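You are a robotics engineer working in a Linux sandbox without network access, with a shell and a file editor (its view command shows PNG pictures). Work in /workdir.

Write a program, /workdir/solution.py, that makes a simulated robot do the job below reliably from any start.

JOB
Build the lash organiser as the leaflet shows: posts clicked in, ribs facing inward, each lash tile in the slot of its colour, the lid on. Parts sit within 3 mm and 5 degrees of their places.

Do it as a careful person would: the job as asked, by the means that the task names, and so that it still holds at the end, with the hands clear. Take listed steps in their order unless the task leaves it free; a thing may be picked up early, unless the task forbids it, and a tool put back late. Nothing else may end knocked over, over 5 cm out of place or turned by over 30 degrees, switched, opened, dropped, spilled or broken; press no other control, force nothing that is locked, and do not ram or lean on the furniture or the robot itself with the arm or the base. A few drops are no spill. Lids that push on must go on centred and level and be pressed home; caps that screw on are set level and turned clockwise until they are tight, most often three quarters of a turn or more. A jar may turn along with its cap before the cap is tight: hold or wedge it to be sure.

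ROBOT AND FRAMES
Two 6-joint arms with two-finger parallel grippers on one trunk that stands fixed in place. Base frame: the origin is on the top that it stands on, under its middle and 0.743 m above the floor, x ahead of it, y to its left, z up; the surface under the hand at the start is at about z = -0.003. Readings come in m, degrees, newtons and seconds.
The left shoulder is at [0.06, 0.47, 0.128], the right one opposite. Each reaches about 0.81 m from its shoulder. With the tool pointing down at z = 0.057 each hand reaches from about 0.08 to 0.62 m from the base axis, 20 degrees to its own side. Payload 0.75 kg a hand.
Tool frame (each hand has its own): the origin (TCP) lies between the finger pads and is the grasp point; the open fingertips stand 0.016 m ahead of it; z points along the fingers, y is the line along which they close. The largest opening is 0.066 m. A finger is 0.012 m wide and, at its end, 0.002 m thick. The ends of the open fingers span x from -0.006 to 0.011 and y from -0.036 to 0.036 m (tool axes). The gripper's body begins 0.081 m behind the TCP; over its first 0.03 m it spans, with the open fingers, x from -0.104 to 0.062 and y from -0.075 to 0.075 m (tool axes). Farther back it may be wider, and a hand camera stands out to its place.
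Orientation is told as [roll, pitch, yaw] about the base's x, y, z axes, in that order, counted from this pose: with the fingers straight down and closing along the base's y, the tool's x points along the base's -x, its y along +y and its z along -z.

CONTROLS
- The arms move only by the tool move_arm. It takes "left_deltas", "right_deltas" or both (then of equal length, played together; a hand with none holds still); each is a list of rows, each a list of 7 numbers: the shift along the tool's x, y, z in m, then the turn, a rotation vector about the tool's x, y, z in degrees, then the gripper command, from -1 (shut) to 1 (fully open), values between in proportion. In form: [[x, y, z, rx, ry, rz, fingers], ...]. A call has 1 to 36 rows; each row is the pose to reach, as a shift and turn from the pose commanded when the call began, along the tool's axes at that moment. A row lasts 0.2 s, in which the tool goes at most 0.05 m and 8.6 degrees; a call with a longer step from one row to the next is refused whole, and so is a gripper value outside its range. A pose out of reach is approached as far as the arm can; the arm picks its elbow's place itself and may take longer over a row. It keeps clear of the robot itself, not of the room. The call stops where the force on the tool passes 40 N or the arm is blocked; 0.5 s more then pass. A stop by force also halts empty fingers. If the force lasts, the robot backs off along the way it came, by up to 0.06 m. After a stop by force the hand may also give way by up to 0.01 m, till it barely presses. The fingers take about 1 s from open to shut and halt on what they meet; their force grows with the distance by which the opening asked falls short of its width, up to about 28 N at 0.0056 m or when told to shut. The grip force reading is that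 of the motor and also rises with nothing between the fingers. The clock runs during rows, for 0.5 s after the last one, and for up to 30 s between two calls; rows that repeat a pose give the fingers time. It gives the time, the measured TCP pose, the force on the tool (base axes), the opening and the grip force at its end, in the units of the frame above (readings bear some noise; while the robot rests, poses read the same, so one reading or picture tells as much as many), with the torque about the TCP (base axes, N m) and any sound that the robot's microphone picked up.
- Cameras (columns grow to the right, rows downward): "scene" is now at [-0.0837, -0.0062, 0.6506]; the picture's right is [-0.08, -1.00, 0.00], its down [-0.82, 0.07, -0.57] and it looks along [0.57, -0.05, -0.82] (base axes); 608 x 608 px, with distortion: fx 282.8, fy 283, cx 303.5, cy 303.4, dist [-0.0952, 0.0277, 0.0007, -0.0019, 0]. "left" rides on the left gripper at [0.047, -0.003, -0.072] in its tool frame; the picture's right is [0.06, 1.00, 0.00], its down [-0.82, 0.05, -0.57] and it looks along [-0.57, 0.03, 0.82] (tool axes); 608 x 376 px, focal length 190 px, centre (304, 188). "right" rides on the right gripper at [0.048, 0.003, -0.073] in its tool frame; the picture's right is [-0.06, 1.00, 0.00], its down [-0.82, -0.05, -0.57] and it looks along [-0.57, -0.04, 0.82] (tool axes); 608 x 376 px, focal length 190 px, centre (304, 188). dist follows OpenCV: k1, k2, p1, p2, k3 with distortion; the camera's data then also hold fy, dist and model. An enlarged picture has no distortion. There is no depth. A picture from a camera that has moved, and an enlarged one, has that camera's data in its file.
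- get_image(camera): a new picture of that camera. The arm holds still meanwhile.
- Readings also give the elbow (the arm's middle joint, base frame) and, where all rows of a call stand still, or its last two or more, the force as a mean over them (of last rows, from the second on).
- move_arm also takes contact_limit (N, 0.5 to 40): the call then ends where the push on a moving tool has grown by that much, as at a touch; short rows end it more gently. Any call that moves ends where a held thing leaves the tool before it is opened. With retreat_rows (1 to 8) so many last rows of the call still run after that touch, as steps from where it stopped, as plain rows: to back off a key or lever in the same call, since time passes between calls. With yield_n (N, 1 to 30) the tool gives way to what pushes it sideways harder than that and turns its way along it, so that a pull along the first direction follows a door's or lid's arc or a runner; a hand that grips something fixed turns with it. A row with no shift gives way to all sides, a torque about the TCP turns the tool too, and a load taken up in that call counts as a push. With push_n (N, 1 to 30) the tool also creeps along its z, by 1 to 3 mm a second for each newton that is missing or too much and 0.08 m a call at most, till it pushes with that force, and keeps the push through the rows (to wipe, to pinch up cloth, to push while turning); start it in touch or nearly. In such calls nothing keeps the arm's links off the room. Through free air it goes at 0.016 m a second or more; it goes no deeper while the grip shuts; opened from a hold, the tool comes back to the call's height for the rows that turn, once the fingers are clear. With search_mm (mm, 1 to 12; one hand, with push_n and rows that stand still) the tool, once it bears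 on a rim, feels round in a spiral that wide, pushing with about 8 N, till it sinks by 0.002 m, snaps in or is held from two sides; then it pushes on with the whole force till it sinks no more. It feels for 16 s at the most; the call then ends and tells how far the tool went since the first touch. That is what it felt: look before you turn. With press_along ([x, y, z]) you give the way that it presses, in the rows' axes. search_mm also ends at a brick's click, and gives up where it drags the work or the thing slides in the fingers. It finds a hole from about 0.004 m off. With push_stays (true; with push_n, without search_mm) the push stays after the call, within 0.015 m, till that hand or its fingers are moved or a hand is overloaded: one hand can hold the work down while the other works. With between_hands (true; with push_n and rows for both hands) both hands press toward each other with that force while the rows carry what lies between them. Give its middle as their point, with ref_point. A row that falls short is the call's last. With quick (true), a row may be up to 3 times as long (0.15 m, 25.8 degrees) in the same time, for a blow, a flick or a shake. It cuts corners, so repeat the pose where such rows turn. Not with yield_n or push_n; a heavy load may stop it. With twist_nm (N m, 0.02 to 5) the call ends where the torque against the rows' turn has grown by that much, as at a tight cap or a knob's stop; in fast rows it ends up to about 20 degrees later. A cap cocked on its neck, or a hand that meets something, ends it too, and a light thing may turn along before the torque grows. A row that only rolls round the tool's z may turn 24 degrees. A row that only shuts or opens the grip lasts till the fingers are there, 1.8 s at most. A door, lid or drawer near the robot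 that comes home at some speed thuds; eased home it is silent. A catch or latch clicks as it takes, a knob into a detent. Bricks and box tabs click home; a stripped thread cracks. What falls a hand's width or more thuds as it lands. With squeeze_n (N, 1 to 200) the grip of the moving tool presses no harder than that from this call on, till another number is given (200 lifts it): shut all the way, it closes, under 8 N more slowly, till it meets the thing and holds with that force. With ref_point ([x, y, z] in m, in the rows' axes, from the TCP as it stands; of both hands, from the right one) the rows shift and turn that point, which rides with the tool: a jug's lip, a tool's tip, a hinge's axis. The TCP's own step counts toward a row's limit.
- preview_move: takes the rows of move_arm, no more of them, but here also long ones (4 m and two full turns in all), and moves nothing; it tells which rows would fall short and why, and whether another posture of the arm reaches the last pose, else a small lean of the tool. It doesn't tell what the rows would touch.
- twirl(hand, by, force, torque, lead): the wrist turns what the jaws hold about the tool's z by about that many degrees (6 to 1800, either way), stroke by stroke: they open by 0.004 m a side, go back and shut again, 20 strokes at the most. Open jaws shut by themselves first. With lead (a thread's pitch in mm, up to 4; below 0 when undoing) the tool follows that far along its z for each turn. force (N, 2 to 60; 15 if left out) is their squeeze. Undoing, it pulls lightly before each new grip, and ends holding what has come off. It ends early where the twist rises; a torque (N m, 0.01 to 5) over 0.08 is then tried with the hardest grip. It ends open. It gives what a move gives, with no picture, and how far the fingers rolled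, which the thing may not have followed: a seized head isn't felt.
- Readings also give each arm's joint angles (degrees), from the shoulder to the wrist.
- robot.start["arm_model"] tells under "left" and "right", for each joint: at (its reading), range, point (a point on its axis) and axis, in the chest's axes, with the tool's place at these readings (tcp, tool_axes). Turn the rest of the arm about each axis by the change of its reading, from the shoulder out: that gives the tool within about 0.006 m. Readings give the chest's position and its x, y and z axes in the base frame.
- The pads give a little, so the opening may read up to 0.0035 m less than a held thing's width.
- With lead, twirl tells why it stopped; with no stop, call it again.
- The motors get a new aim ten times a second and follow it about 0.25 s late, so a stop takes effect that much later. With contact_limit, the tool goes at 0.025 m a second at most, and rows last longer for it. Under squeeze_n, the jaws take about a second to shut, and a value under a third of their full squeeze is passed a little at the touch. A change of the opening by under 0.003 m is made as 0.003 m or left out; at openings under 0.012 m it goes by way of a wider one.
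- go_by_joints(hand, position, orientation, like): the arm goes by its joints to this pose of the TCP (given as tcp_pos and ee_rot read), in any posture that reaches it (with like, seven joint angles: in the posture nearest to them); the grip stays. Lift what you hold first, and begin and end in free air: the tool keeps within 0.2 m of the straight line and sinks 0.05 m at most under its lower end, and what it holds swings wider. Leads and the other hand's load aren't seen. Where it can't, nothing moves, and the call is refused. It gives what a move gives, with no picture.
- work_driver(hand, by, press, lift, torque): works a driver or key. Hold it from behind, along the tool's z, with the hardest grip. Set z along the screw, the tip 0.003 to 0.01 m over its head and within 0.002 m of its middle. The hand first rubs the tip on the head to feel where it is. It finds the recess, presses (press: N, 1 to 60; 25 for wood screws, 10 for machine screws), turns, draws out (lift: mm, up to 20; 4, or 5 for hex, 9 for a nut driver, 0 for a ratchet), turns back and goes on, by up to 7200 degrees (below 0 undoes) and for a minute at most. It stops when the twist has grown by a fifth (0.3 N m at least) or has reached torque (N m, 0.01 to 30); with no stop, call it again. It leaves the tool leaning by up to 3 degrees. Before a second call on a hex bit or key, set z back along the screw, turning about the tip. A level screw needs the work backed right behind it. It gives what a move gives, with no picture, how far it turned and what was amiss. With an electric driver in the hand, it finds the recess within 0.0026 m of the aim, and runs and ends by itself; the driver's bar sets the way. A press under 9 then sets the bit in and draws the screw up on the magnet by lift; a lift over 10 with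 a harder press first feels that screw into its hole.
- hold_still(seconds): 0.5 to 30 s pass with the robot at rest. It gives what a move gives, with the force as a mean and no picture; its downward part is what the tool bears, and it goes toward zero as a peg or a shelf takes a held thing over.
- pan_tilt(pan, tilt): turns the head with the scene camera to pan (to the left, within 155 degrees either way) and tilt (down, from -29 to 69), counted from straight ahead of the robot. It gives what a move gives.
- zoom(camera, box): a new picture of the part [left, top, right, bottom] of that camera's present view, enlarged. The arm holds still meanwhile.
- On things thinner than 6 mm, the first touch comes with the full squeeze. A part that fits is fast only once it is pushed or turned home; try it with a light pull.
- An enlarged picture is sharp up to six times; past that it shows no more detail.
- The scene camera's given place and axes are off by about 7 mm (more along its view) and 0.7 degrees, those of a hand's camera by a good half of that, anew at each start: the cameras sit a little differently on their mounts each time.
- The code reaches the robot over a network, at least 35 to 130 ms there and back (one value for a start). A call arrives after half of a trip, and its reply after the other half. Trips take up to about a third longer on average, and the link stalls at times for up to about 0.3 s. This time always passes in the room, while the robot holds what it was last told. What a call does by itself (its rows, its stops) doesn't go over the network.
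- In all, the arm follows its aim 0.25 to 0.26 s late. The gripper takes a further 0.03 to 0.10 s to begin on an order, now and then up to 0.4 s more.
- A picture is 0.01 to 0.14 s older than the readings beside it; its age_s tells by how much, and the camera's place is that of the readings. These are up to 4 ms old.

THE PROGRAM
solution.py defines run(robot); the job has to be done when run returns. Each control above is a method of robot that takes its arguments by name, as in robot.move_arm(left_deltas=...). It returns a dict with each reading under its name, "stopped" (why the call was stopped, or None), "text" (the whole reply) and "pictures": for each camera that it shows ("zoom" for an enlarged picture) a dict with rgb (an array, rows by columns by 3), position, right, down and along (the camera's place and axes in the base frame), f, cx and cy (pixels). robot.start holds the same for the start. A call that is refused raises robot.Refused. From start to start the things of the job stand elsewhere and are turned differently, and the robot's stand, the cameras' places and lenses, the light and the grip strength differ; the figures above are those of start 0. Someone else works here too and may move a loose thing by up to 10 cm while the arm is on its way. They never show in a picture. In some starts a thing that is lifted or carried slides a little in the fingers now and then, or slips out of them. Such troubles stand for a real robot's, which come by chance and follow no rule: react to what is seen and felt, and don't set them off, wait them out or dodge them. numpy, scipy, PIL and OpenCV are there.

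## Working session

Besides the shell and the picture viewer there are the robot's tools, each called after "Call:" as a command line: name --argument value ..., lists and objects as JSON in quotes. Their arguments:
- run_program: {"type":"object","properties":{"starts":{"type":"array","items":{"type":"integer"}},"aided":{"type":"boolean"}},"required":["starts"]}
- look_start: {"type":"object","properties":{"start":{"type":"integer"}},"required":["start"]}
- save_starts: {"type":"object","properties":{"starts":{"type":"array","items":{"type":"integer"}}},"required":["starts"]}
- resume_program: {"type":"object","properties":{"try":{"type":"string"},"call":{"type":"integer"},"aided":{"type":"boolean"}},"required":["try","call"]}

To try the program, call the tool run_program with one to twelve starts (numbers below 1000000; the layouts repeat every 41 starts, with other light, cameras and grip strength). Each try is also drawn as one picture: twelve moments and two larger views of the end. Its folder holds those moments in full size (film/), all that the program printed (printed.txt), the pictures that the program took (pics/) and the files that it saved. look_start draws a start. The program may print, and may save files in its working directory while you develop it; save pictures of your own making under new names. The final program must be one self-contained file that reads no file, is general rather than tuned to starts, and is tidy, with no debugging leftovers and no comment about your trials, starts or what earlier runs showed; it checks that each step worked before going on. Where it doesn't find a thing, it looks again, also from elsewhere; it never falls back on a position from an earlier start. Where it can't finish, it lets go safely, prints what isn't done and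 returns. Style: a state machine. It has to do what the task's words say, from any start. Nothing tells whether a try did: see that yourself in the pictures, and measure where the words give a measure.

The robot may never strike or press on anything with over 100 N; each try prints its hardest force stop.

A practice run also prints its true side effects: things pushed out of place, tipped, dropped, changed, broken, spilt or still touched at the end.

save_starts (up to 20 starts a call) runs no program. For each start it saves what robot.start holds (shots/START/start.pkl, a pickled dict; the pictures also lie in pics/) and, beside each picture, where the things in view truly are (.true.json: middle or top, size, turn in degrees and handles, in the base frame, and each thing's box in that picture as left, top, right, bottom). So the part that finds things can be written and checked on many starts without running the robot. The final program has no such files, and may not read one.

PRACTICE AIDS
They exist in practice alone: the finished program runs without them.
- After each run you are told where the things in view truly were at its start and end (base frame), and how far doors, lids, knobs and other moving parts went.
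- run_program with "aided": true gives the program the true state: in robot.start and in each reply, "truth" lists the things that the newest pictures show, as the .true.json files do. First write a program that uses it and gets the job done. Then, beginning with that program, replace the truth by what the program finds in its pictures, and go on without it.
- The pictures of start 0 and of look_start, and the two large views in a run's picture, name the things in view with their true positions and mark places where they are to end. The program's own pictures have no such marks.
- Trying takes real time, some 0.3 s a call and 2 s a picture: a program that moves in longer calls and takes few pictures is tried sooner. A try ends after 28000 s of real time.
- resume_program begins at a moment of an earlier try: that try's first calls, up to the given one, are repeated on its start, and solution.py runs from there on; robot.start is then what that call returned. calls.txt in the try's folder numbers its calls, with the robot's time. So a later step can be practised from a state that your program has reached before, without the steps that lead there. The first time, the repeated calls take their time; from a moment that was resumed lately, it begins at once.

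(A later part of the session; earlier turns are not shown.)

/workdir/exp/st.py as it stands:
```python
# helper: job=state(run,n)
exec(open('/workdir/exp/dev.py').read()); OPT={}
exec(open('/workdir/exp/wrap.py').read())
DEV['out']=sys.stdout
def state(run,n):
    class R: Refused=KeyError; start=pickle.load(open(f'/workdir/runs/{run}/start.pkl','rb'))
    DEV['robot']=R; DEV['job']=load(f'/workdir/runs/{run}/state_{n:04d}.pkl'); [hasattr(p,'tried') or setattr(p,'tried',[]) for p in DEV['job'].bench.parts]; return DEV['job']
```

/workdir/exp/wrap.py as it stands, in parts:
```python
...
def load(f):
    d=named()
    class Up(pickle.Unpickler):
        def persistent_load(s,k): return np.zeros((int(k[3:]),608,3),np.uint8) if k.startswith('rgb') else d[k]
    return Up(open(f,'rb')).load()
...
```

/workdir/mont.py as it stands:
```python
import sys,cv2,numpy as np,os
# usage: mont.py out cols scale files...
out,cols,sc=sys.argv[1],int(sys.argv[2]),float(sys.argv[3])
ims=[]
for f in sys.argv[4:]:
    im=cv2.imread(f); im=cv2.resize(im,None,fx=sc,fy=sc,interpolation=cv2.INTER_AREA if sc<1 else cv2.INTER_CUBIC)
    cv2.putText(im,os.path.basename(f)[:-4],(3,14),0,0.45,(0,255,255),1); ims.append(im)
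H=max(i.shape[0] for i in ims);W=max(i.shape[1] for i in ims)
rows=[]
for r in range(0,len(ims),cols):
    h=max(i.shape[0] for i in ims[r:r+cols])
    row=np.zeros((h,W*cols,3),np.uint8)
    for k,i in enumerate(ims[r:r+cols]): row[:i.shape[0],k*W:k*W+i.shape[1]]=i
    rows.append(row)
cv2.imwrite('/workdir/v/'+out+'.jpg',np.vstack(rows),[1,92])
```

```bash
cd /workdir && cat lg; ./lg 019_start92 30 400 'fit ok|dip|poise' | cut -c1-260 | head -170; ls runs/019_start92 | head -20; cat runs/019_start92/printed.txt | head -30
```

```text
#!/bin/bash
# lg run from to [pattern to drop]
awk -v a=${2:-0} -v b=${3:-99999} '{n=substr($1,2)+0; if(n>=a&&n<=b)print}' /workdir/runs/$1/dev.txt | grep -Ev "${4:-^$}" | sed -E 's/ +/ /g; s/([0-9]\.[0-9])[0-9]+/\1/g; s/\[ /[/g' | cut -c1-${W:-170}
[32] search 
[32] choose done 0 foot [269.5 -38.8 11.1] -3.0 t=112 cpu=8
[32] pick post at [93.6 254.6 1.1 ] axis [-0.1 -0.9 0.0] left pads [0. 0. 14.] tilt -90 open 30 q [-81. -6. 143. -1. 42. 15.]
[43] grip 17.1 [-0.5 0.7 0.3]
[44] STOPPED stopped in row 8 (left hand): the held thing left the tool; the commanded pose is now the measured one
[44] carry 
[44] SETBACK Setback('the post has slipped out')
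[44] recover 
[46] survey 
[56] search 
[64] HUNT post True [0.1 0.2] [57.4 299.2 5.0] up [1. -0. 0.] {'([0.2, 0.2, 0.0], 36.0, 90)'}
[64] choose done 0 foot [268.8 -37.5 11.3] -3.0 t=202 cpu=17
[64] pick post at [69.8 320.3 5.0] axis [-0.5 -0.8 0. ] left pads [0. 0. 42.] tilt -52 open 30 q [-105. 13. 129. 10. 75. 10.]
[76] grip 17.1 [0.6 -0.9 1.1]
[77] carry 
[82] seen [-0.3 -0.1 31.7 0.4 0.0 -0.1] inhand [0.1 0.1 1.2 0.2 0.1 -0.5] open 17.1
[82] enter 
[88] push_down 
[93] SOUND heard: snap
[94] press True calls 6 [1.7 -0.6 -0.5 0.0 -0.5 -0.4] F [[-1.2, 1.2, 4.0], [-1.3, 0.4, 5.7], [-2.3, 0.9, 9.2], [-3.7, 4.3, 12.6], [-2.2, 0.3, 16.7], [1.4, -3.9, 17.7], [-
[94] release 
[96] inspect 
[99] settled post [-0.2 -0.1 0. 0.1 0.2 -1.0]
[99] choose done 1 foot [268.5 -36.7 11.3] -2.8 t=302 cpu=20
[99] pick post at [202.1 374.0 10.4] axis [0.3 -0.9 -0. ] left pads [0. 0. 14.] tilt -68 open 26 q [-47. -1. 139. 10. 63. 19.]
[110] grip 17.1 [-0.0 -0.3 0.1]
[111] STOPPED stopped in row 8 (left hand): the held thing left the tool; the commanded pose is now the measured one
[111] carry 
[111] SETBACK Setback('the post has slipped out')
[111] recover 
[113] survey 
[123] search 
[131] HUNT post False [0.2 0.3] [210.8 350.5 134.0] up [-1. -0.0 0. ] {'([0.2, 0.2, 0.0], 29.0, 90)'}
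[138] HUNT post False [0.1 0.3 ] [210.8 350.5 134.0] up [-1. -0.0 0. ] {'([0.2, 0.2, 0.0], 29.0, 90)'}
[146] HUNT post False [0.3 0.3 ] [210.8 350.5 134.0] up [-1. -0.0 0. ] {'([0.2, 0.2, 0.0], 29.0, 90)'}
[154] HUNT post False [0.1 0.0] [210.8 350.5 134.0] up [-1. -0.0 0. ] {'([0.2, 0.2, 0.0], 29.0, 90)'}
[162] HUNT post False [0.3 0.0] [210.8 350.5 134.0] up [-1. -0.0 0. ] {'([0.2, 0.2, 0.0], 29.0, 90)'}
[170] fit no sup 0.0 sur 0.0 n 0 
[170] HUNT post False [0.1 -0.2 ] [210.8 350.5 134.0] up [-1. -0.0 0. ] {'([0.2, 0.2, 0.0], 29.0, 90)'}
[178] HUNT post False [0.3 -0.2 ] [210.8 350.5 134.0] up [-1. -0.0 0. ] {'([0.2, 0.2, 0.0], 29.0, 90)'}
[186] fit no sup 0.0 sur 0.0 n 0 
[186] HUNT post True [0.1 -0.4] [137.2 -576.7 107.4] up [-0.6 0.7 0.0] {'([0.2, 0.2, 0.0], 29.0, 90)'}
[186] choose done 1 foot [268.8 -36.7 11.3] -2.7 t=509 cpu=48
[186] pick post at [159.9 -585.7 105.7] axis [-0.9 0.3 0.0] right pads [0. 0. 14.] tilt 90 open 30 q [-77. -13. 136. 17. 92. -59.]
[189] fit no sup 0.6 sur 1.2 n 397 foot:0.6/23 *post:0.0/46
[189] fit no sup 0.6 sur 1.2 n 399 foot:0.6/23 *post:0.0/46
[189] SETBACK Setback('the post is not where it was')
[189] recover 
[190] survey 
[196] search 
[204] fit no sup 0.0 sur 0.0 n 0 
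[204] HUNT post False [0.1 -0.5] [137.2 -576.7 107.4] up [-0.6 0.7 0.0] {'([0.2, 0.2, 0.0], 29.0, 90)'}
[211] fit no sup 0.0 sur 0.0 n 0 
[211] HUNT post True [0.1 -0.4] [145.2 -571.8 108.2] up [-0.6 0.7 0.0] {'([0.2, 0.2, 0.0], 29.0, 90)'}
[211] choose done 1 foot [269.0 -36.6 11.2] -2.7 t=570 cpu=57
[211] pick post at [169.6 -573.9 107.8] axis [-1. 0.0 0.0] right pads [0. 0. 14.] tilt -90 open 30 q [-70. -13. 135. 14. 93. 112.]
[215] fit no sup 0.6 sur 0.9 n 299 foot:0.6/26 *post:0.0/48
[215] fit no sup 0.6 sur 0.9 n 300 foot:0.5/27 *post:0.0/48
[215] SETBACK Setback('the post is not where it was')
[215] recover 
[216] survey 
[223] search 
[231] fit no sup 0.0 sur 0.0 n 0 
[231] HUNT post False [0.1 -0.5] [145.2 -571.8 108.2] up [-0.6 0.7 0.0] {'([0.2, 0.2, 0.0], 29.0, 90)'}
[238] fit no sup 0.0 sur 0.0 n 0 
[238] HUNT post True [0.1 -0.4] [128.4 -584.0 106.2] up [0.6 -0.7 0.0] {'([0.2, 0.2, 0.0], 29.0, 90)'}
[238] choose done 1 foot [269.1 -36.6 11.3] -2.7 t=632 cpu=65
[238] pick post at [201.1 303.2 10.8] axis [0.1 -0.9 -0. ] left pads [-8. 0. 14.] tilt -90 open 30 q [-52. -9. 141. -0. 48. 31.]
[248] grip 16.8 [0.7 0.5 0.2]
[249] carry 
[249] hand_over 
[255] seen [-101.9 56.2 150.0 -49.9 39.9 22.6 ] inhand [0.3 0.0 0.3 0.3 -0.5 0.0] open 16.8
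[260] seen [-101.9 56.2 149.9 -49.8 39.9 22.6] inhand [0.3 0.0 0.4 0.2 -0.6 0.0] open 16.8
[264] grip 17.1 [-101.9 56.2 149.9 -49.8 39.9 22.6]
[267] carry after handover pads [0. 0. 42.] tilt -52
[272] seen [0.1 0.2 32.2 0.0 -0.3 0.2 ] inhand [0.3 -0.1 -0.2 0.1 -0.0 -0.2] open 17.1
[272] enter 
[276] push_down 
[280] SOUND heard: snap
[281] press True calls 5 [-0.5 -0.5 -0.0 -0.6 0.7 0.2] F [[-3.4, -4.3, 3.1], [-2.9, -4.8, 6.6], [-5.5, -8.8, 10.1], [1.1, 2.5, 13.7], [-3.6, -5.7, 17.4], [0.7, 1.3, -2.0]
[281] release 
[283] inspect 
[286] settled post [-0.0 -0. 0.2 0.2 0.0 -0.1]
[286] choose done 2 foot [269.1 -36.7 11.3] -2.7 t=754 cpu=69
[286] pick post at [138.3 353.7 4.9] axis [-0.9 -0.3 0. ] left pads [0. 0. 49.] tilt -44 open 30 q [-120. 6. 148. 29. 68. 17.]
[293] SETBACK Setback('the left hand does not settle')
[293] recover 
[294] survey 
[305] search 
[313] HUNT post True [0.1 0.3] [115.9 344.7 5.0] up [1. -0. 0.] {'([0.1, -0.0, 0.0], -93.0, 0)'}
[313] choose done 2 foot [269.0 -36.6 11.4] -2.8 t=810 cpu=74
[313] pick post at [151.2 -592.7 104.6] axis [-0.9 0.3 0.0] right pads [0. 0. 14.] tilt -90 open 30 q [-81. -13. 135. 15. 93. 117.]
[317] fit no sup 0.7 sur 1.0 n 411 foot:0.7/32 *post:0.0/50
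[317] fit no sup 0.7 sur 1.0 n 410 foot:0.7/33 *post:0.0/50
[317] SETBACK Setback('the post is not where it was')
[317] recover 
[318] survey 
[325] search 
[333] fit no sup 0.0 sur 0.0 n 0 
[333] HUNT post False [0.1 -0.5] [128.3 -584.0 106.2] up [0.6 -0.7 0.0] {'([0.1, -0.0, 0.0], -93.0, 0)'}
[340] fit no sup 0.0 sur 0.0 n 0 
[340] HUNT post True [0.1 -0.4] [142.9 -578.3 106.9] up [-0.6 0.7 0.0] {'([0.1, -0.0, 0.0], -93.0, 0)'}
[340] choose done 2 foot [269.0 -36.7 11.3] -2.8 t=885 cpu=81
[340] pick post at [167.3 -580.2 106.5] axis [-1. 0.0 0.0] right pads [0. 0. 14.] tilt 112 open 30 q [-55. -3. 128. 4. 99. -59.]
[343] fit no sup 0.6 sur 1.2 n 211 foot:0.5/8 *post:0.0/49
[343] fit no sup 0.6 sur 1.2 n 210 foot:0.5/8 *post:0.0/48
[343] SETBACK Setback('the post is not where it was')
[343] recover 
[344] survey 
[350] search 
[358] fit no sup 0.0 sur 0.0 n 0 
[358] HUNT post False [0.1 -0.5] [142.9 -578.3 106.9] up [-0.6 0.7 0.0] {'([0.1, -0.0, 0.0], -93.0, 0)'}
[365] fit no sup 0.0 sur 0.0 n 0 
[365] HUNT post True [0.1 -0.4] [132.0 -581.6 106.5] up [0.6 -0.7 0.0] {'([0.1, -0.0, 0.0], -93.0, 0)'}
[365] choose done 2 foot [269.0 -36.8 11.4] -2.7 t=939 cpu=88
[365] pick post at [155.2 -589.2 105.1] axis [-0.9 0.3 0.0] right pads [0. 0. 14.] tilt 90 open 30 q [-77. -12. 135. 16. 92. -62.]
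[368] fit no sup 0.5 sur 0.9 n 423 foot:0.5/23 *post:0.0/54
[368] fit no sup 0.5 sur 0.9 n 421 foot:0.5/23 *post:0.0/54
[368] SETBACK Setback('the post is not where it was')
[368] recover 
[369] survey 
[375] search 
[383] fit no sup 0.0 sur 0.0 n 0 
[383] HUNT post False [0.1 -0.5] [132.0 -581.6 106.5] up [0.6 -0.7 0.0] {'([0.1, -0.0, 0.0], -93.0, 0)'}
[390] fit no sup 0.0 sur 0.0 n 0 
[390] HUNT post True [0.1 -0.4] [137.8 -569.8 108.5] up [0.6 -0.8 0.0] {'([0.1, -0.0, 0.0], -93.0, 0)'}
[390] choose done 2 foot [269.3 -36.8 11.3] -2.7 t=994 cpu=94
[390] pick post at [162.3 -570.7 108.1] axis [-1. 0.0 0.0] right pads [0. 0. 14.] tilt -135 open 30 q [-40. 4. 127. -6. 105. 128.]
[394] fit no sup 0.0 sur 0.4 n 73 *post:0.0/73
[394] fit no sup 0.0 sur 0.4 n 74 *post:0.0/74
[394] SETBACK Setback('the post is not where it was')
[394] recover 
[394] SETBACK Setback("out of the right arm's reach")
[394] recover 
[394] SETBACK Setback("out of the right arm's reach")
[394] recover 
[394] SETBACK Setback("out of the right arm's reach")
[394] recover 
[394] SETBACK Setback("out of the right arm's reach")
[394] recover 
[394] SETBACK Setback("out of the right arm's reach")
[394] recover 
[394] SETBACK Setback("out of the right arm's reach")
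calls.txt
dev.txt
film
film.png
fit_0006_ok.jpg
fit_0007_ok.jpg
fit_0009_ok.jpg
fit_0010_ok.jpg
fit_0011_ok.jpg
fit_0015_ok.jpg
fit_0018_ok.jpg
fit_0021_ok.jpg
fit_0025_ok.jpg
fit_0028_ok.jpg
fit_0031_ok.jpg
fit_0036_ok.jpg
fit_0053_ok.jpg
fit_0054_ok.jpg
fit_0056_ok.jpg
fit_0061_ok.jpg
carry: the post has slipped out
carry: the post has slipped out
pick: the post is not where it was
pick: the post is not where it was
pick: the left hand does not settle
pick: the post is not where it was
pick: the post is not where it was
pick: the post is not where it was
pick: the post is not where it was
recover: out of the right arm's reach
recover: out of the right arm's reach
recover: out of the right arm's reach
recover: out of the right arm's reach
recover: out of the right arm's reach
recover: out of the right arm's reach
Not put in: post, post, side panel, side panel, end panel, end panel, white tile, yellow tile, orange tile, red tile, pink tile, purple tile, blue tile, teal tile, green tile, lid
seated 2 calls 394 real 1009
```

```bash
cd /workdir && ls runs/019_start92 | grep -E 'hunt|fit_01[0-9]' | tr '\n' ' '; cat exp/hv.py; python3 mont.py a 1 1.0 runs/019_start92/fit_0128_*.jpg runs/019_start92/fit_0131_*.jpg runs/019_start92/fit_0186_ok.jpg; ls v
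```

```text
fit_0102_ok.jpg fit_0120_ok.jpg fit_0121_ok.jpg fit_0123_ok.jpg fit_0128_ok.jpg fit_0131_ok.jpg fit_0135_ok.jpg fit_0138_ok.jpg fit_0143_ok.jpg fit_0146_ok.jpg fit_0151_ok.jpg fit_0154_ok.jpg fit_0159_ok.jpg fit_0162_ok.jpg fit_0167_ok.jpg fit_0170_no.jpg fit_0175_ok.jpg fit_0178_ok.jpg fit_0183_ok.jpg fit_0186_no.jpg fit_0186_ok.jpg fit_0189_no.jpg fit_0193_ok.jpg fit_0194_ok.jpg fit_0196_ok.jpg hunt_0061.pkl hunt_0064.pkl hunt_0128.pkl hunt_0131.pkl hunt_0135.pkl hunt_0138.pkl hunt_0143.pkl hunt_0146.pkl hunt_0151.pkl hunt_0154.pkl hunt_0159.pkl hunt_0162.pkl hunt_0167.pkl hunt_0170.pkl # hv.py RUN:N ... : views and clue maps of hunts
exec(open('/workdir/exp/st.py').read())
def hunt_state(run,n):
    class R: Refused=KeyError; start=pickle.load(open(f'/workdir/runs/{run}/start.pkl','rb'))
    DEV['robot']=R; job,part,spot,views=load(f'/workdir/runs/{run}/hunt_{n:04d}.pkl'); DEV['job']=job
    for v in views: v.masks={}
    return job,part,spot,views
if sys.argv[0].endswith('hv.py'):
    ims=[]
    for a in sys.argv[1:]:
        run,n=a.split(':'); job,part,spot,views=hunt_state(run,int(n))
        for v in views:
            im=np.clip(v.colour*160,0,255).astype(np.uint8)[...,::-1].copy()
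            if os.environ.get('M'):
                cs,_=cv2.findContours(np.uint8(v.mask(os.environ['M'] if len(os.environ['M'])>1 else part.material)>0.5),cv2.RETR_LIST,cv2.CHAIN_APPROX_NONE); cv2.drawContours(im,cs,-1,(0,255,0),1)
            ims.append(cv2.resize(im,(500,int(500*im.shape[0]/608)) if im.shape[0]<400 else (400,400),interpolation=cv2.INTER_AREA))
    sheet(ims,3)
a.jpg
b.jpg
m0.jpg
m1.jpg
```

View /workdir/runs/019_start92/film.png

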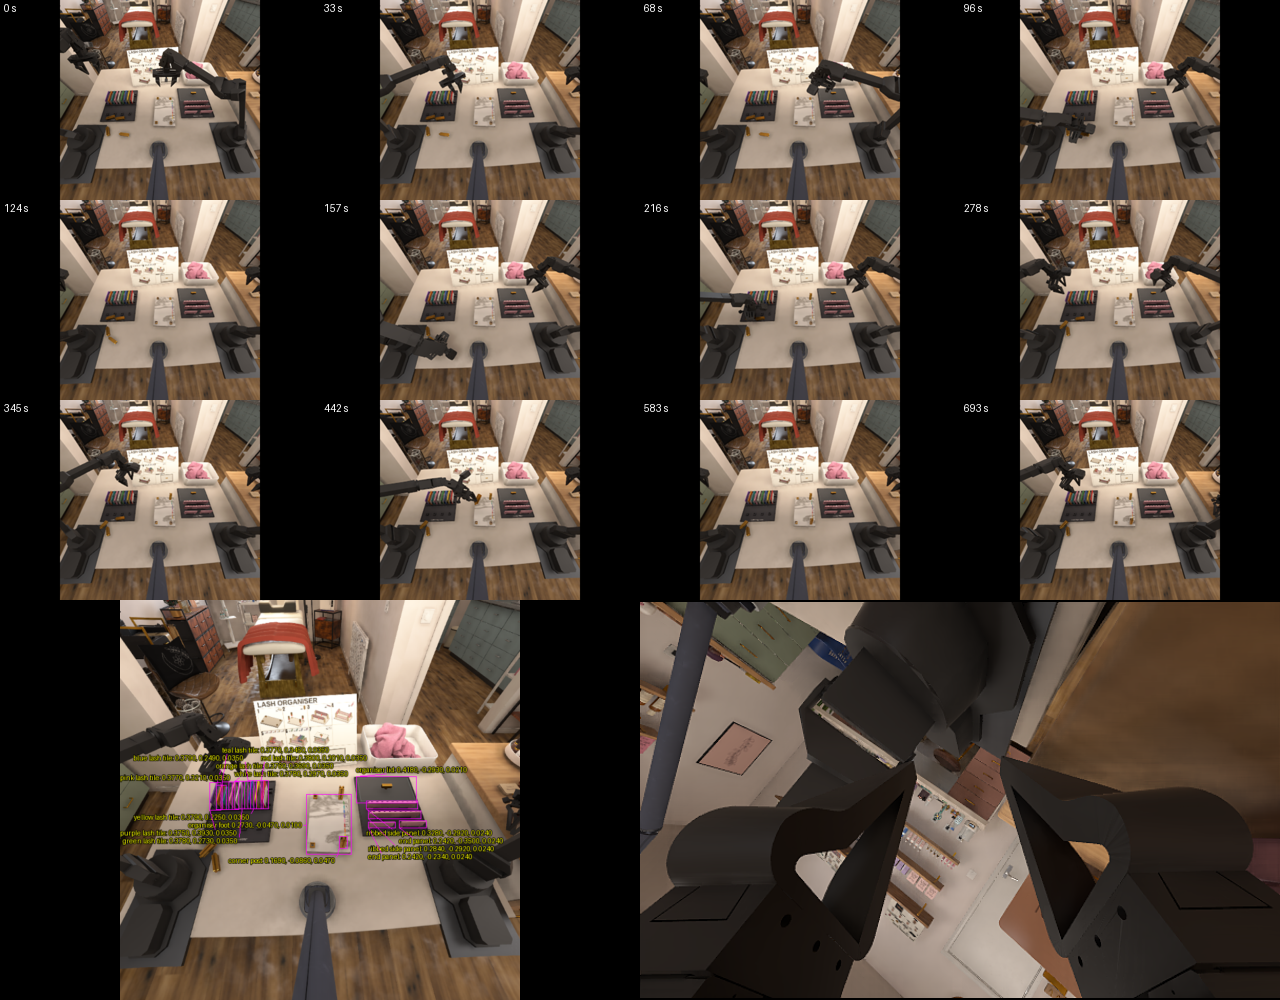

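```bash
cd /workdir && python3 - <<'E'
import pickle
L=pickle.load(open('runs/019_start92/log.pkl','rb'))
for i in range(386,394):
    n,k,q=L[i]
    print(i+1,n,{a:(len(b) if isinstance(b,list) else b) for a,b in k.items()},q.get('right_tcp_pos'),q.get('right_joint angles'),q.get('stopped'),q['text'][:200].replace('\n',' | ') if 'reach' in q['text'] or 'body' in q['text'] else '')
E
M=1 python3 exp/hv.py 019_start92:128 019_start92:131 019_start92:135 019_start92:138
```

```text
387 zoom {'camera': 'right', 'box': 4} None None None 
388 zoom {'camera': 'scene', 'box': 4} None None None 
389 zoom {'camera': 'left', 'box': 4} None None None 
390 zoom {'camera': 'right', 'box': 4} None None None 
391 move_arm {'left_deltas': 11} [0.3388, -0.6194, 0.1808] [-31.5, -2.2, 0.0, 102.2, 5.4, 87.9, -150.1] None 
392 move_arm {'right_deltas': 36} [0.2148, -0.6544, 0.2423] [-42.1, -6.2, 0.0, 98.9, -10.3, 113.4, 78.9] None 
393 move_arm {'right_deltas': 13} [0.1548, -0.5997, 0.1514] [-44.2, 2.7, 0.0, 120.7, -8.4, 113.2, 122.6] None 
394 get_image {'camera': 'right'} None None None 
```

View /workdir/v/a.jpg

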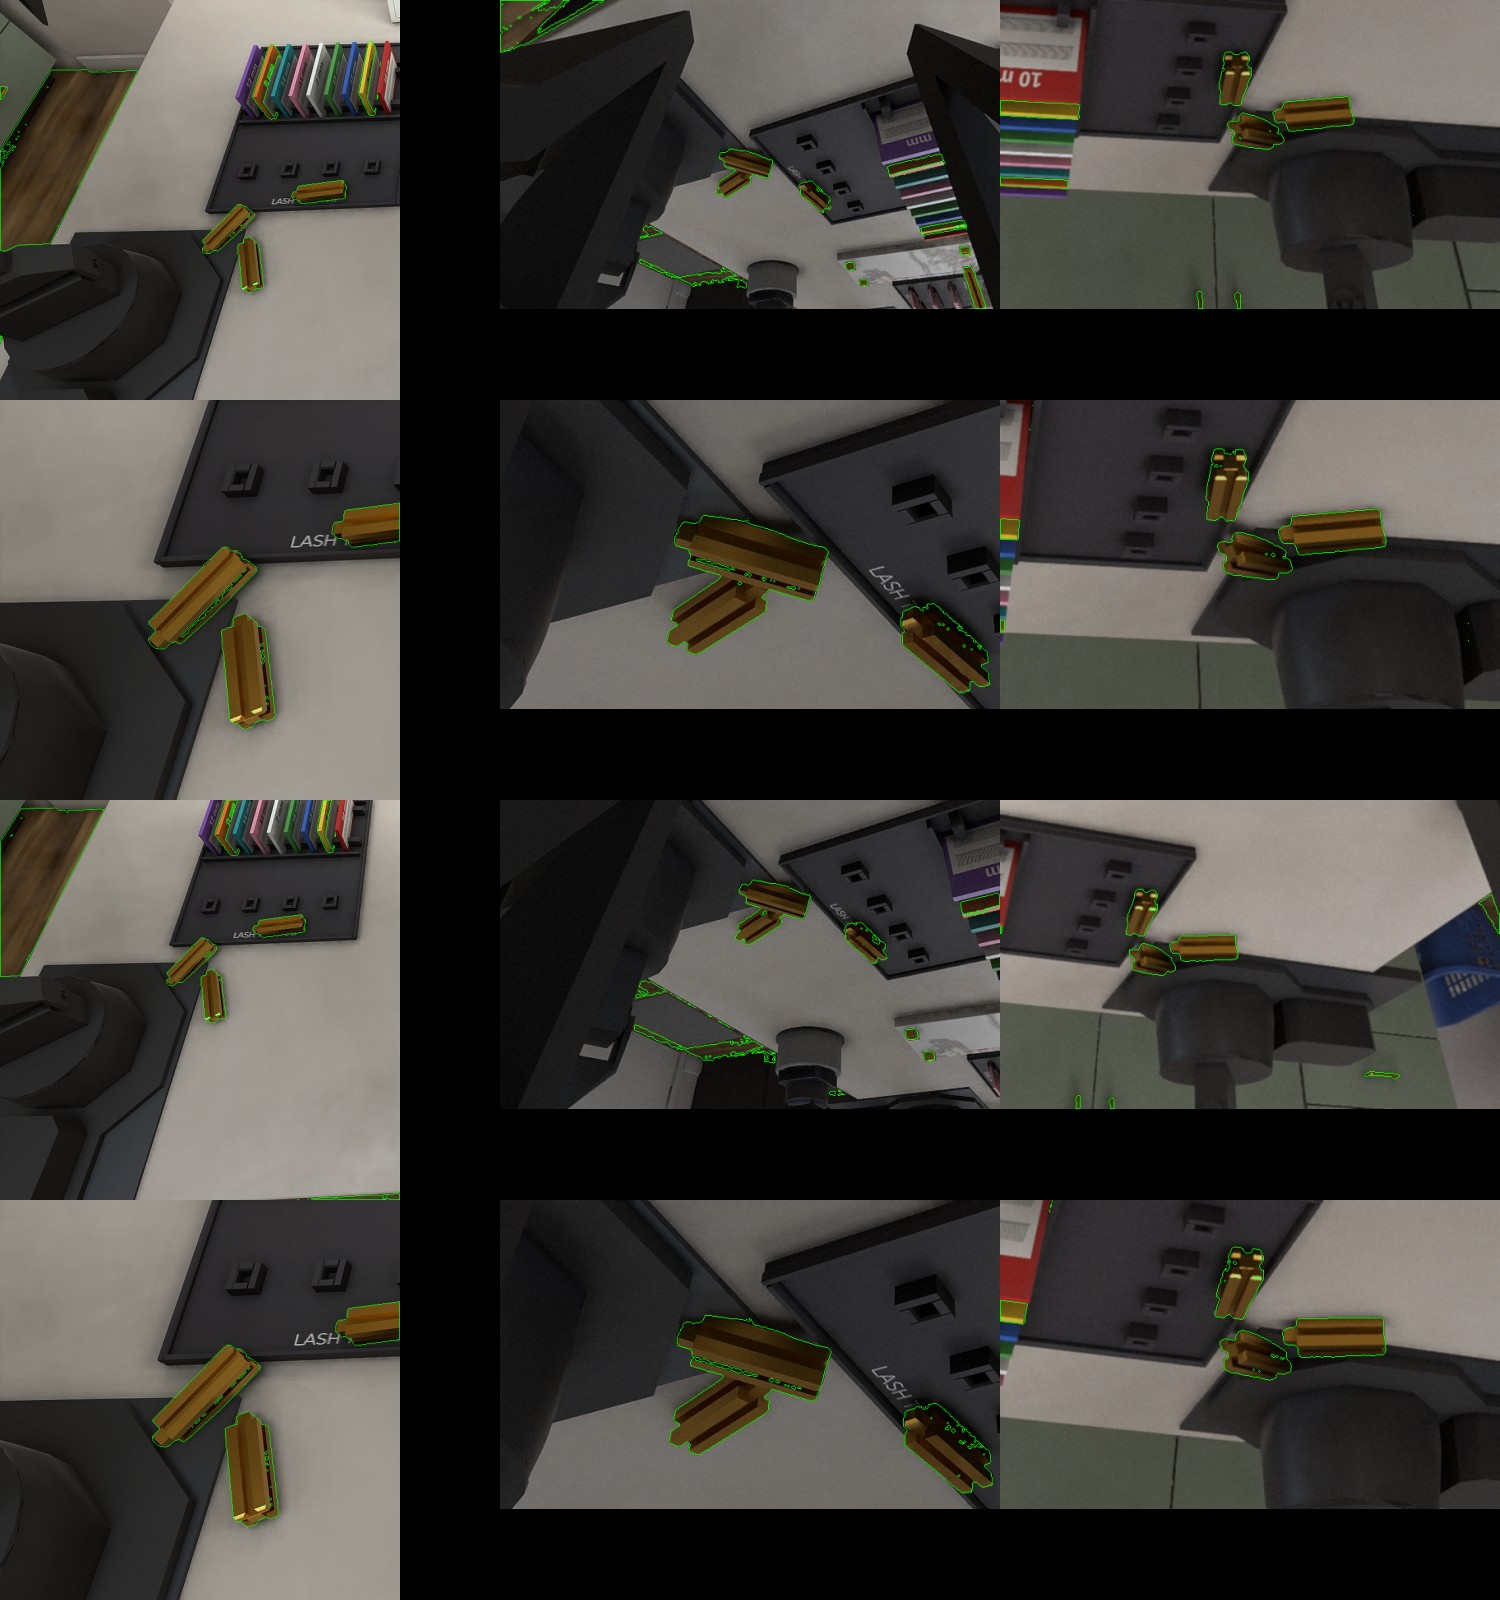

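```bash
cd /workdir && grep -rl -i palette shots/*/ runs/*/*.txt 2>/dev/null | head; ls shots | tr '\n' ' '; python3 - <<'E'
import pickle,json,glob
L=pickle.load(open('runs/019_start92/log.pkl','rb'))
names={}
for n,k,q in L:
    for t in q.get('truth') or []:
        if isinstance(t,dict): names[t['name']]=t.get('centre')
print(names)
E
ls runs/019_start92/film; python3 mont.py a 2 1.0 shots/10/pics/000_scene.png runs/019_start92/fit_0186_ok.jpg
```

```text
0 1 10 11 12 13 14 15 16 17 18 19 2 3 4 5 6 7 8 9 {'organiser foot': [0.273, -0.047, 0.01], 'ribbed side panel': [0.284, -0.292, 0.024], 'end panel': [0.242, -0.234, 0.024], 'white lash tile': [0.378, 0.297, 0.035], 'yellow lash tile': [0.379, 0.225, 0.035], 'orange lash tile': [0.376, 0.369, 0.035], 'red lash tile': [0.38, 0.201, 0.035], 'pink lash tile': [0.377, 0.321, 0.035], 'purple lash tile': [0.375, 0.393, 0.035], 'blue lash tile': [0.379, 0.249, 0.035], 'teal lash tile': [0.377, 0.345, 0.035], 'green lash tile': [0.378, 0.273, 0.035], 'organiser lid': [0.418, -0.293, 0.021], 'corner post': [0.169, -0.086, 0.047]}
00_0s.png
01_33s.png
02_68s.png
03_96s.png
04_124s.png
05_157s.png
06_216s.png
07_278s.png
08_345s.png
09_442s.png
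10_583s.png
11_693s.png
```

View /workdir/v/a.jpg

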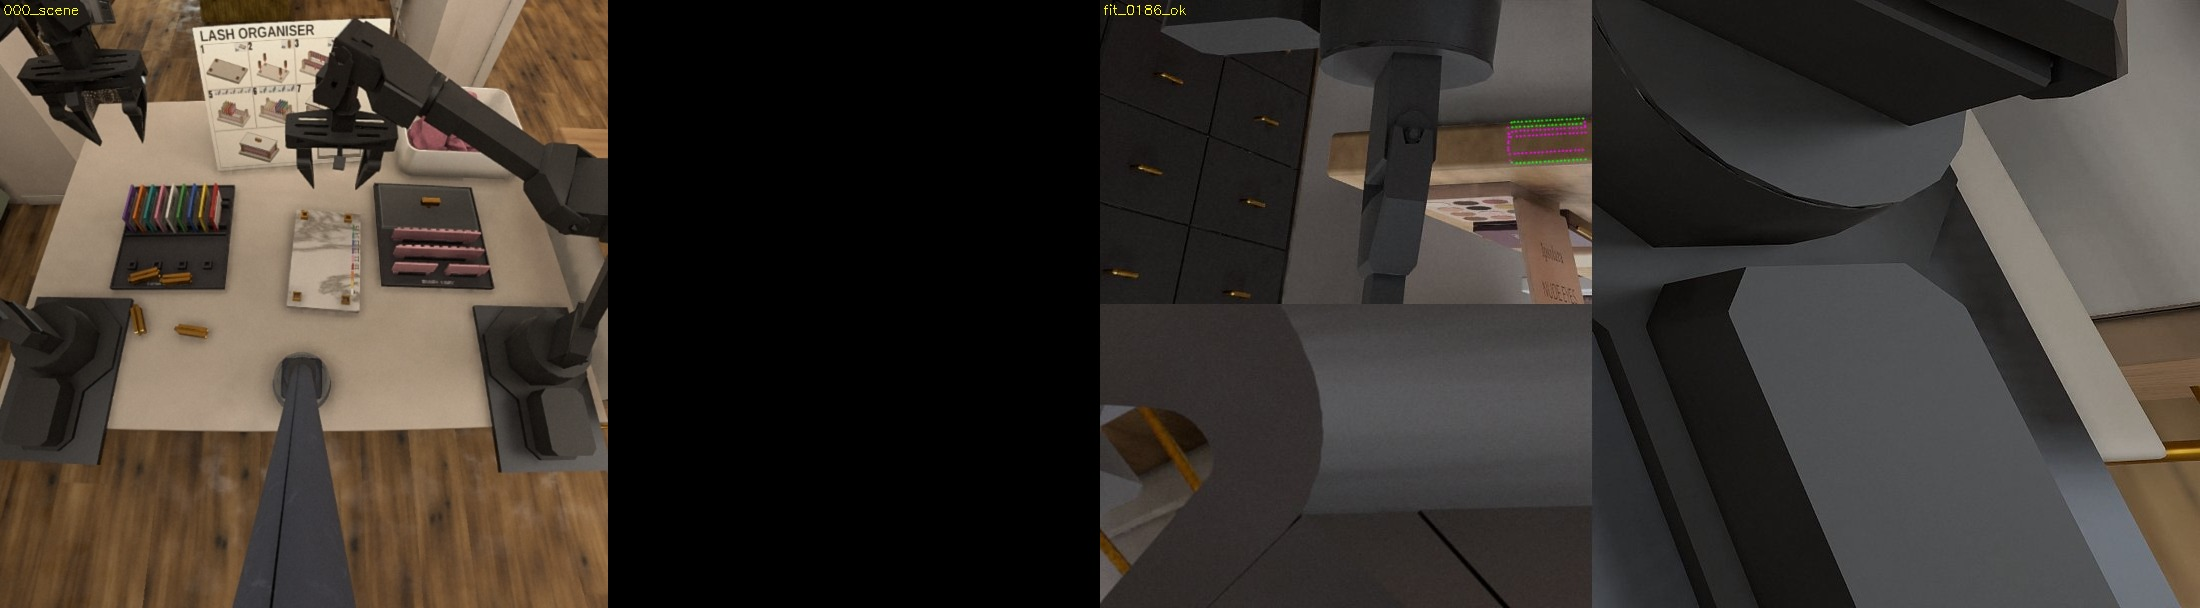

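```bash
cd /workdir && cat exp/st.py exp/opt.py exp/pp.py; ls exp; ./lg 019_start51 140 345 'fit|dip|poise|recover|survey|search|choose' | cut -c1-200; python3 - <<'E'
import pickle
P=pickle.load(open('/workdir/runs/017_start10/pv.pkl','rb'))
print(len(P),P[0])
E
```

```text
# helper: job=state(run,n)
exec(open('/workdir/exp/dev.py').read()); OPT={}
exec(open('/workdir/exp/wrap.py').read())
DEV['out']=sys.stdout
def state(run,n):
    class R: Refused=KeyError; start=pickle.load(open(f'/workdir/runs/{run}/start.pkl','rb'))
    DEV['robot']=R; DEV['job']=load(f'/workdir/runs/{run}/state_{n:04d}.pkl'); [hasattr(p,'tried') or setattr(p,'tried',[]) for p in DEV['job'].bench.parts]; return DEV['job']
# opt.py RUN N : lists the grips for the next part
exec(open('/workdir/exp/st.py').read())
j=state(sys.argv[1],int(sys.argv[2])); b=j.bench; seat=[s for s in b.seats if s.part is None][0]
for part in b.loose(seat.name):
    part.kind=kind_of(part.name); print(part.name,apply(part.world,part.shape.centre)/MM,part.world[:3,2],'level',b.level/MM); L=[]
    for arm in b.arms.values():
      for g in part.kind.grips+part.kind.spares:
        T=part.world@g.T; s=pick_strain(arm,part,T)
        if s<9:
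            c,op=best_opening(b,part,g); h=hand_at(T,op)
            d=min([(separation(h,[(t.world,t.shape)]),t.name) for t in b.things(part)]+[(separation(h,[(np.eye(4),SURROUNDINGS)]),'surr')])
            L.append((s+c+g.cost,f"{arm.name} {gs(g)} q {np.round(arm.angles(T)/DEG)} strain {s:.1f} crowd {c:.1f} op {op/MM:.0f} {d[0]/MM:.1f} {d[1]} seat {best_way(b,arm,part,seat,g)[0]:.1f}"))
    for c,l in sorted(L)[:int(sys.argv[3]) if len(sys.argv)>3 else 6]: print('  ',l)
# pp.py RUN:N ... plans the pick and the chain of handovers
exec(open('/workdir/exp/st.py').read())
def chain(b,seat,limit=60):
    t=time.time()
    try: part,arm,grip,op=plan_pick(b,seat,limit)
    except Setback as e: return 'NO WAY'
    T=part.world@grip.T
    out=f"{part.name} {arm.name} {gs(grip)} w{grip.width/MM:.0f} crowd {best_opening(b,part,grip)[0]:.1f} strain {pick_strain(arm,part,T):.1f} room {b.clearance(hand_at(T,op),part)/MM:.1f} low {(min(apply(A,s.outline)[:,2].min() for A,s in hand_at(T,op))-b.level)/MM:.1f}"
    for k in range(6):
        if best_way(b,arm,part,seat,grip)[1] is not None: break
        try: grip,_=plan_handover(b,arm,part,seat,grip)
        except Setback: out+=' NOHANDOVER'; break
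        arm=arm.twin; out+=' > '+gs(grip)[5:]
    else: out+=' LOOP'
    return out+f' {time.time()-t:.1f}s'
if __name__=='__main__':
  for a in sys.argv[1:]:
    r,n=a.split(':'); j=state(r,int(n)); b=j.bench; seat=[s for s in b.seats if s.part is None][0]
    p=b.loose(seat.name)[0]; print(a,apply(p.world,p.shape.centre)/MM,b.level/MM,p.world[2,:3],'\n  ',chain(b,seat))
an1.py
an2.pkl
an2.py
an3.py
an4.py
base.py
ch.py
dev.py
dims1.py
dims2.pkl
dims2.py
dims3.py
dr.py
dr2.py
ed.py
edges.py
edges2.py
fric.py
grid.py
ht.py
hv.py
joints.py
kin.py
mini.py
offline.py
opt.py
pp.py
replay.py
src_v0
st.py
sup.py
wrap.py
[141] SOUND heard: snap
[142] press True calls 7 [-0.0 0.0 -0.0 -0.2 0.5 0. ] F [[-0.7, 4.4, 3.6], [1.0, -0.3, 5.1], [1.1, 0.3, 9.2], [0.2, 1.3, 12.9], [0.0, -0.2, 15.9], [2.3, -1.0, 18.2], [2.8
[142] release 
[144] inspect 
[147] settled post [-0.0 -0.0 0.0 -0.0 0.4 -0.0]
[147] pick post at [140.7 356.6 1.4] axis [-0.9 -0.3 0.0] left pads [0. 0. 49.] tilt -52 open 26 q [-114. -0. 151. 26. 63. 26.]
[153] SETBACK Setback('the left hand does not settle')
[173] HUNT post True [0.1 0.3] [119.2 346.7 2.7] up [-1. 0. 0.] {'([0.1, -0.0, 0.0], -93.0, 0)'}
[173] pick post at [142.0 355.8 2.6] axis [-0.9 -0.3 0. ] left pads [0. 0. 49.] tilt -44 open 30 q [-119. 6. 149. 29. 67. 17.]
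[180] SETBACK Setback('the left hand does not settle')
[200] HUNT post True [0.1 0.3] [119.2 346.8 2.6] up [0. 1. 0.] {'([0.1, -0.0, 0.0], -93.0, 0)'}
[200] pick post at [142.0 355.9 2.6 ] axis [-0.9 -0.3 0. ] left pads [0. 0. 49.] tilt 45 open 30 q [-118. 4. 150. 30. 67. -162.]
[207] SETBACK Setback('the left hand does not settle')
[227] HUNT post True [0.1 0.3] [119.2 346.7 2.8] up [0. 1. 0.] {'([0.1, -0.0, 0.0], -93.0, 0)'}
[227] pick post at [142.0 355.8 2.8] axis [-0.9 -0.3 0. ] left pads [0. 0. 49.] tilt -44 open 30 q [-119. 6. 149. 29. 67. 17.]
[234] SETBACK Setback('the left hand does not settle')
[254] HUNT post True [0.1 0.3] [119.3 346.9 2.6] up [0. 1. 0.] {'([0.1, -0.0, 0.0], -93.0, 0)'}
[254] pick post at [142.1 356.0 2.5] axis [-0.9 -0.3 0. ] left pads [0. 0. 49.] tilt 45 open 30 q [-118. 4. 150. 30. 67. -162.]
[261] SETBACK Setback('the left hand does not settle')
[281] HUNT post True [0.1 0.3] [119.3 346.9 2.6] up [1. -0. 0.] {'([0.1, -0.0, 0.0], -93.0, 0)'}
[281] pick post at [142.0 356.0 2.6] axis [-0.9 -0.3 0. ] left pads [0. 0. 42.] tilt -44 open 30 q [-118. 5. 150. 30. 66. 17.]
[288] SETBACK Setback('the left hand does not settle')
[308] HUNT post True [0.1 0.3] [119.3 346.9 2.6] up [-1. 0. 0.] {'([0.1, -0.0, 0.0], -93.0, 0)'}
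[308] pick post at [142.0 356.0 2.6] axis [-0.9 -0.3 0. ] left pads [0. 0. 49.] tilt 45 open 30 q [-118. 4. 150. 30. 67. -162.]
[316] SETBACK Setback('the left hand does not settle')
[336] HUNT post True [0.1 0.3] [119.3 347.0 2.5] up [1. -0. 0.] {'([0.1, -0.0, 0.0], -93.0, 0)'}
[336] pick post at [142.1 356.1 2.5] axis [-0.9 -0.3 0. ] left pads [0. 0. 49.] tilt -44 open 30 q [-120. 6. 149. 29. 67. 16.]
[343] SETBACK Setback('the left hand does not settle')
[344] finish 
500 (array([[ 0.67547194, -0.66402289,  0.32064195,  0.17293659],
       [-0.59986824, -0.74771224, -0.28475339,  0.12140402],
       [ 0.42883068,  0.        , -0.90338488,  0.01245841],
       [ 0.        ,  0.        ,  0.        ,  1.        ]]), array([-1.40470526,  0.12820213,  2.2909203 ,  0.65984187,  0.45457282,
        1.90335827]), 'every row is in reach')
```

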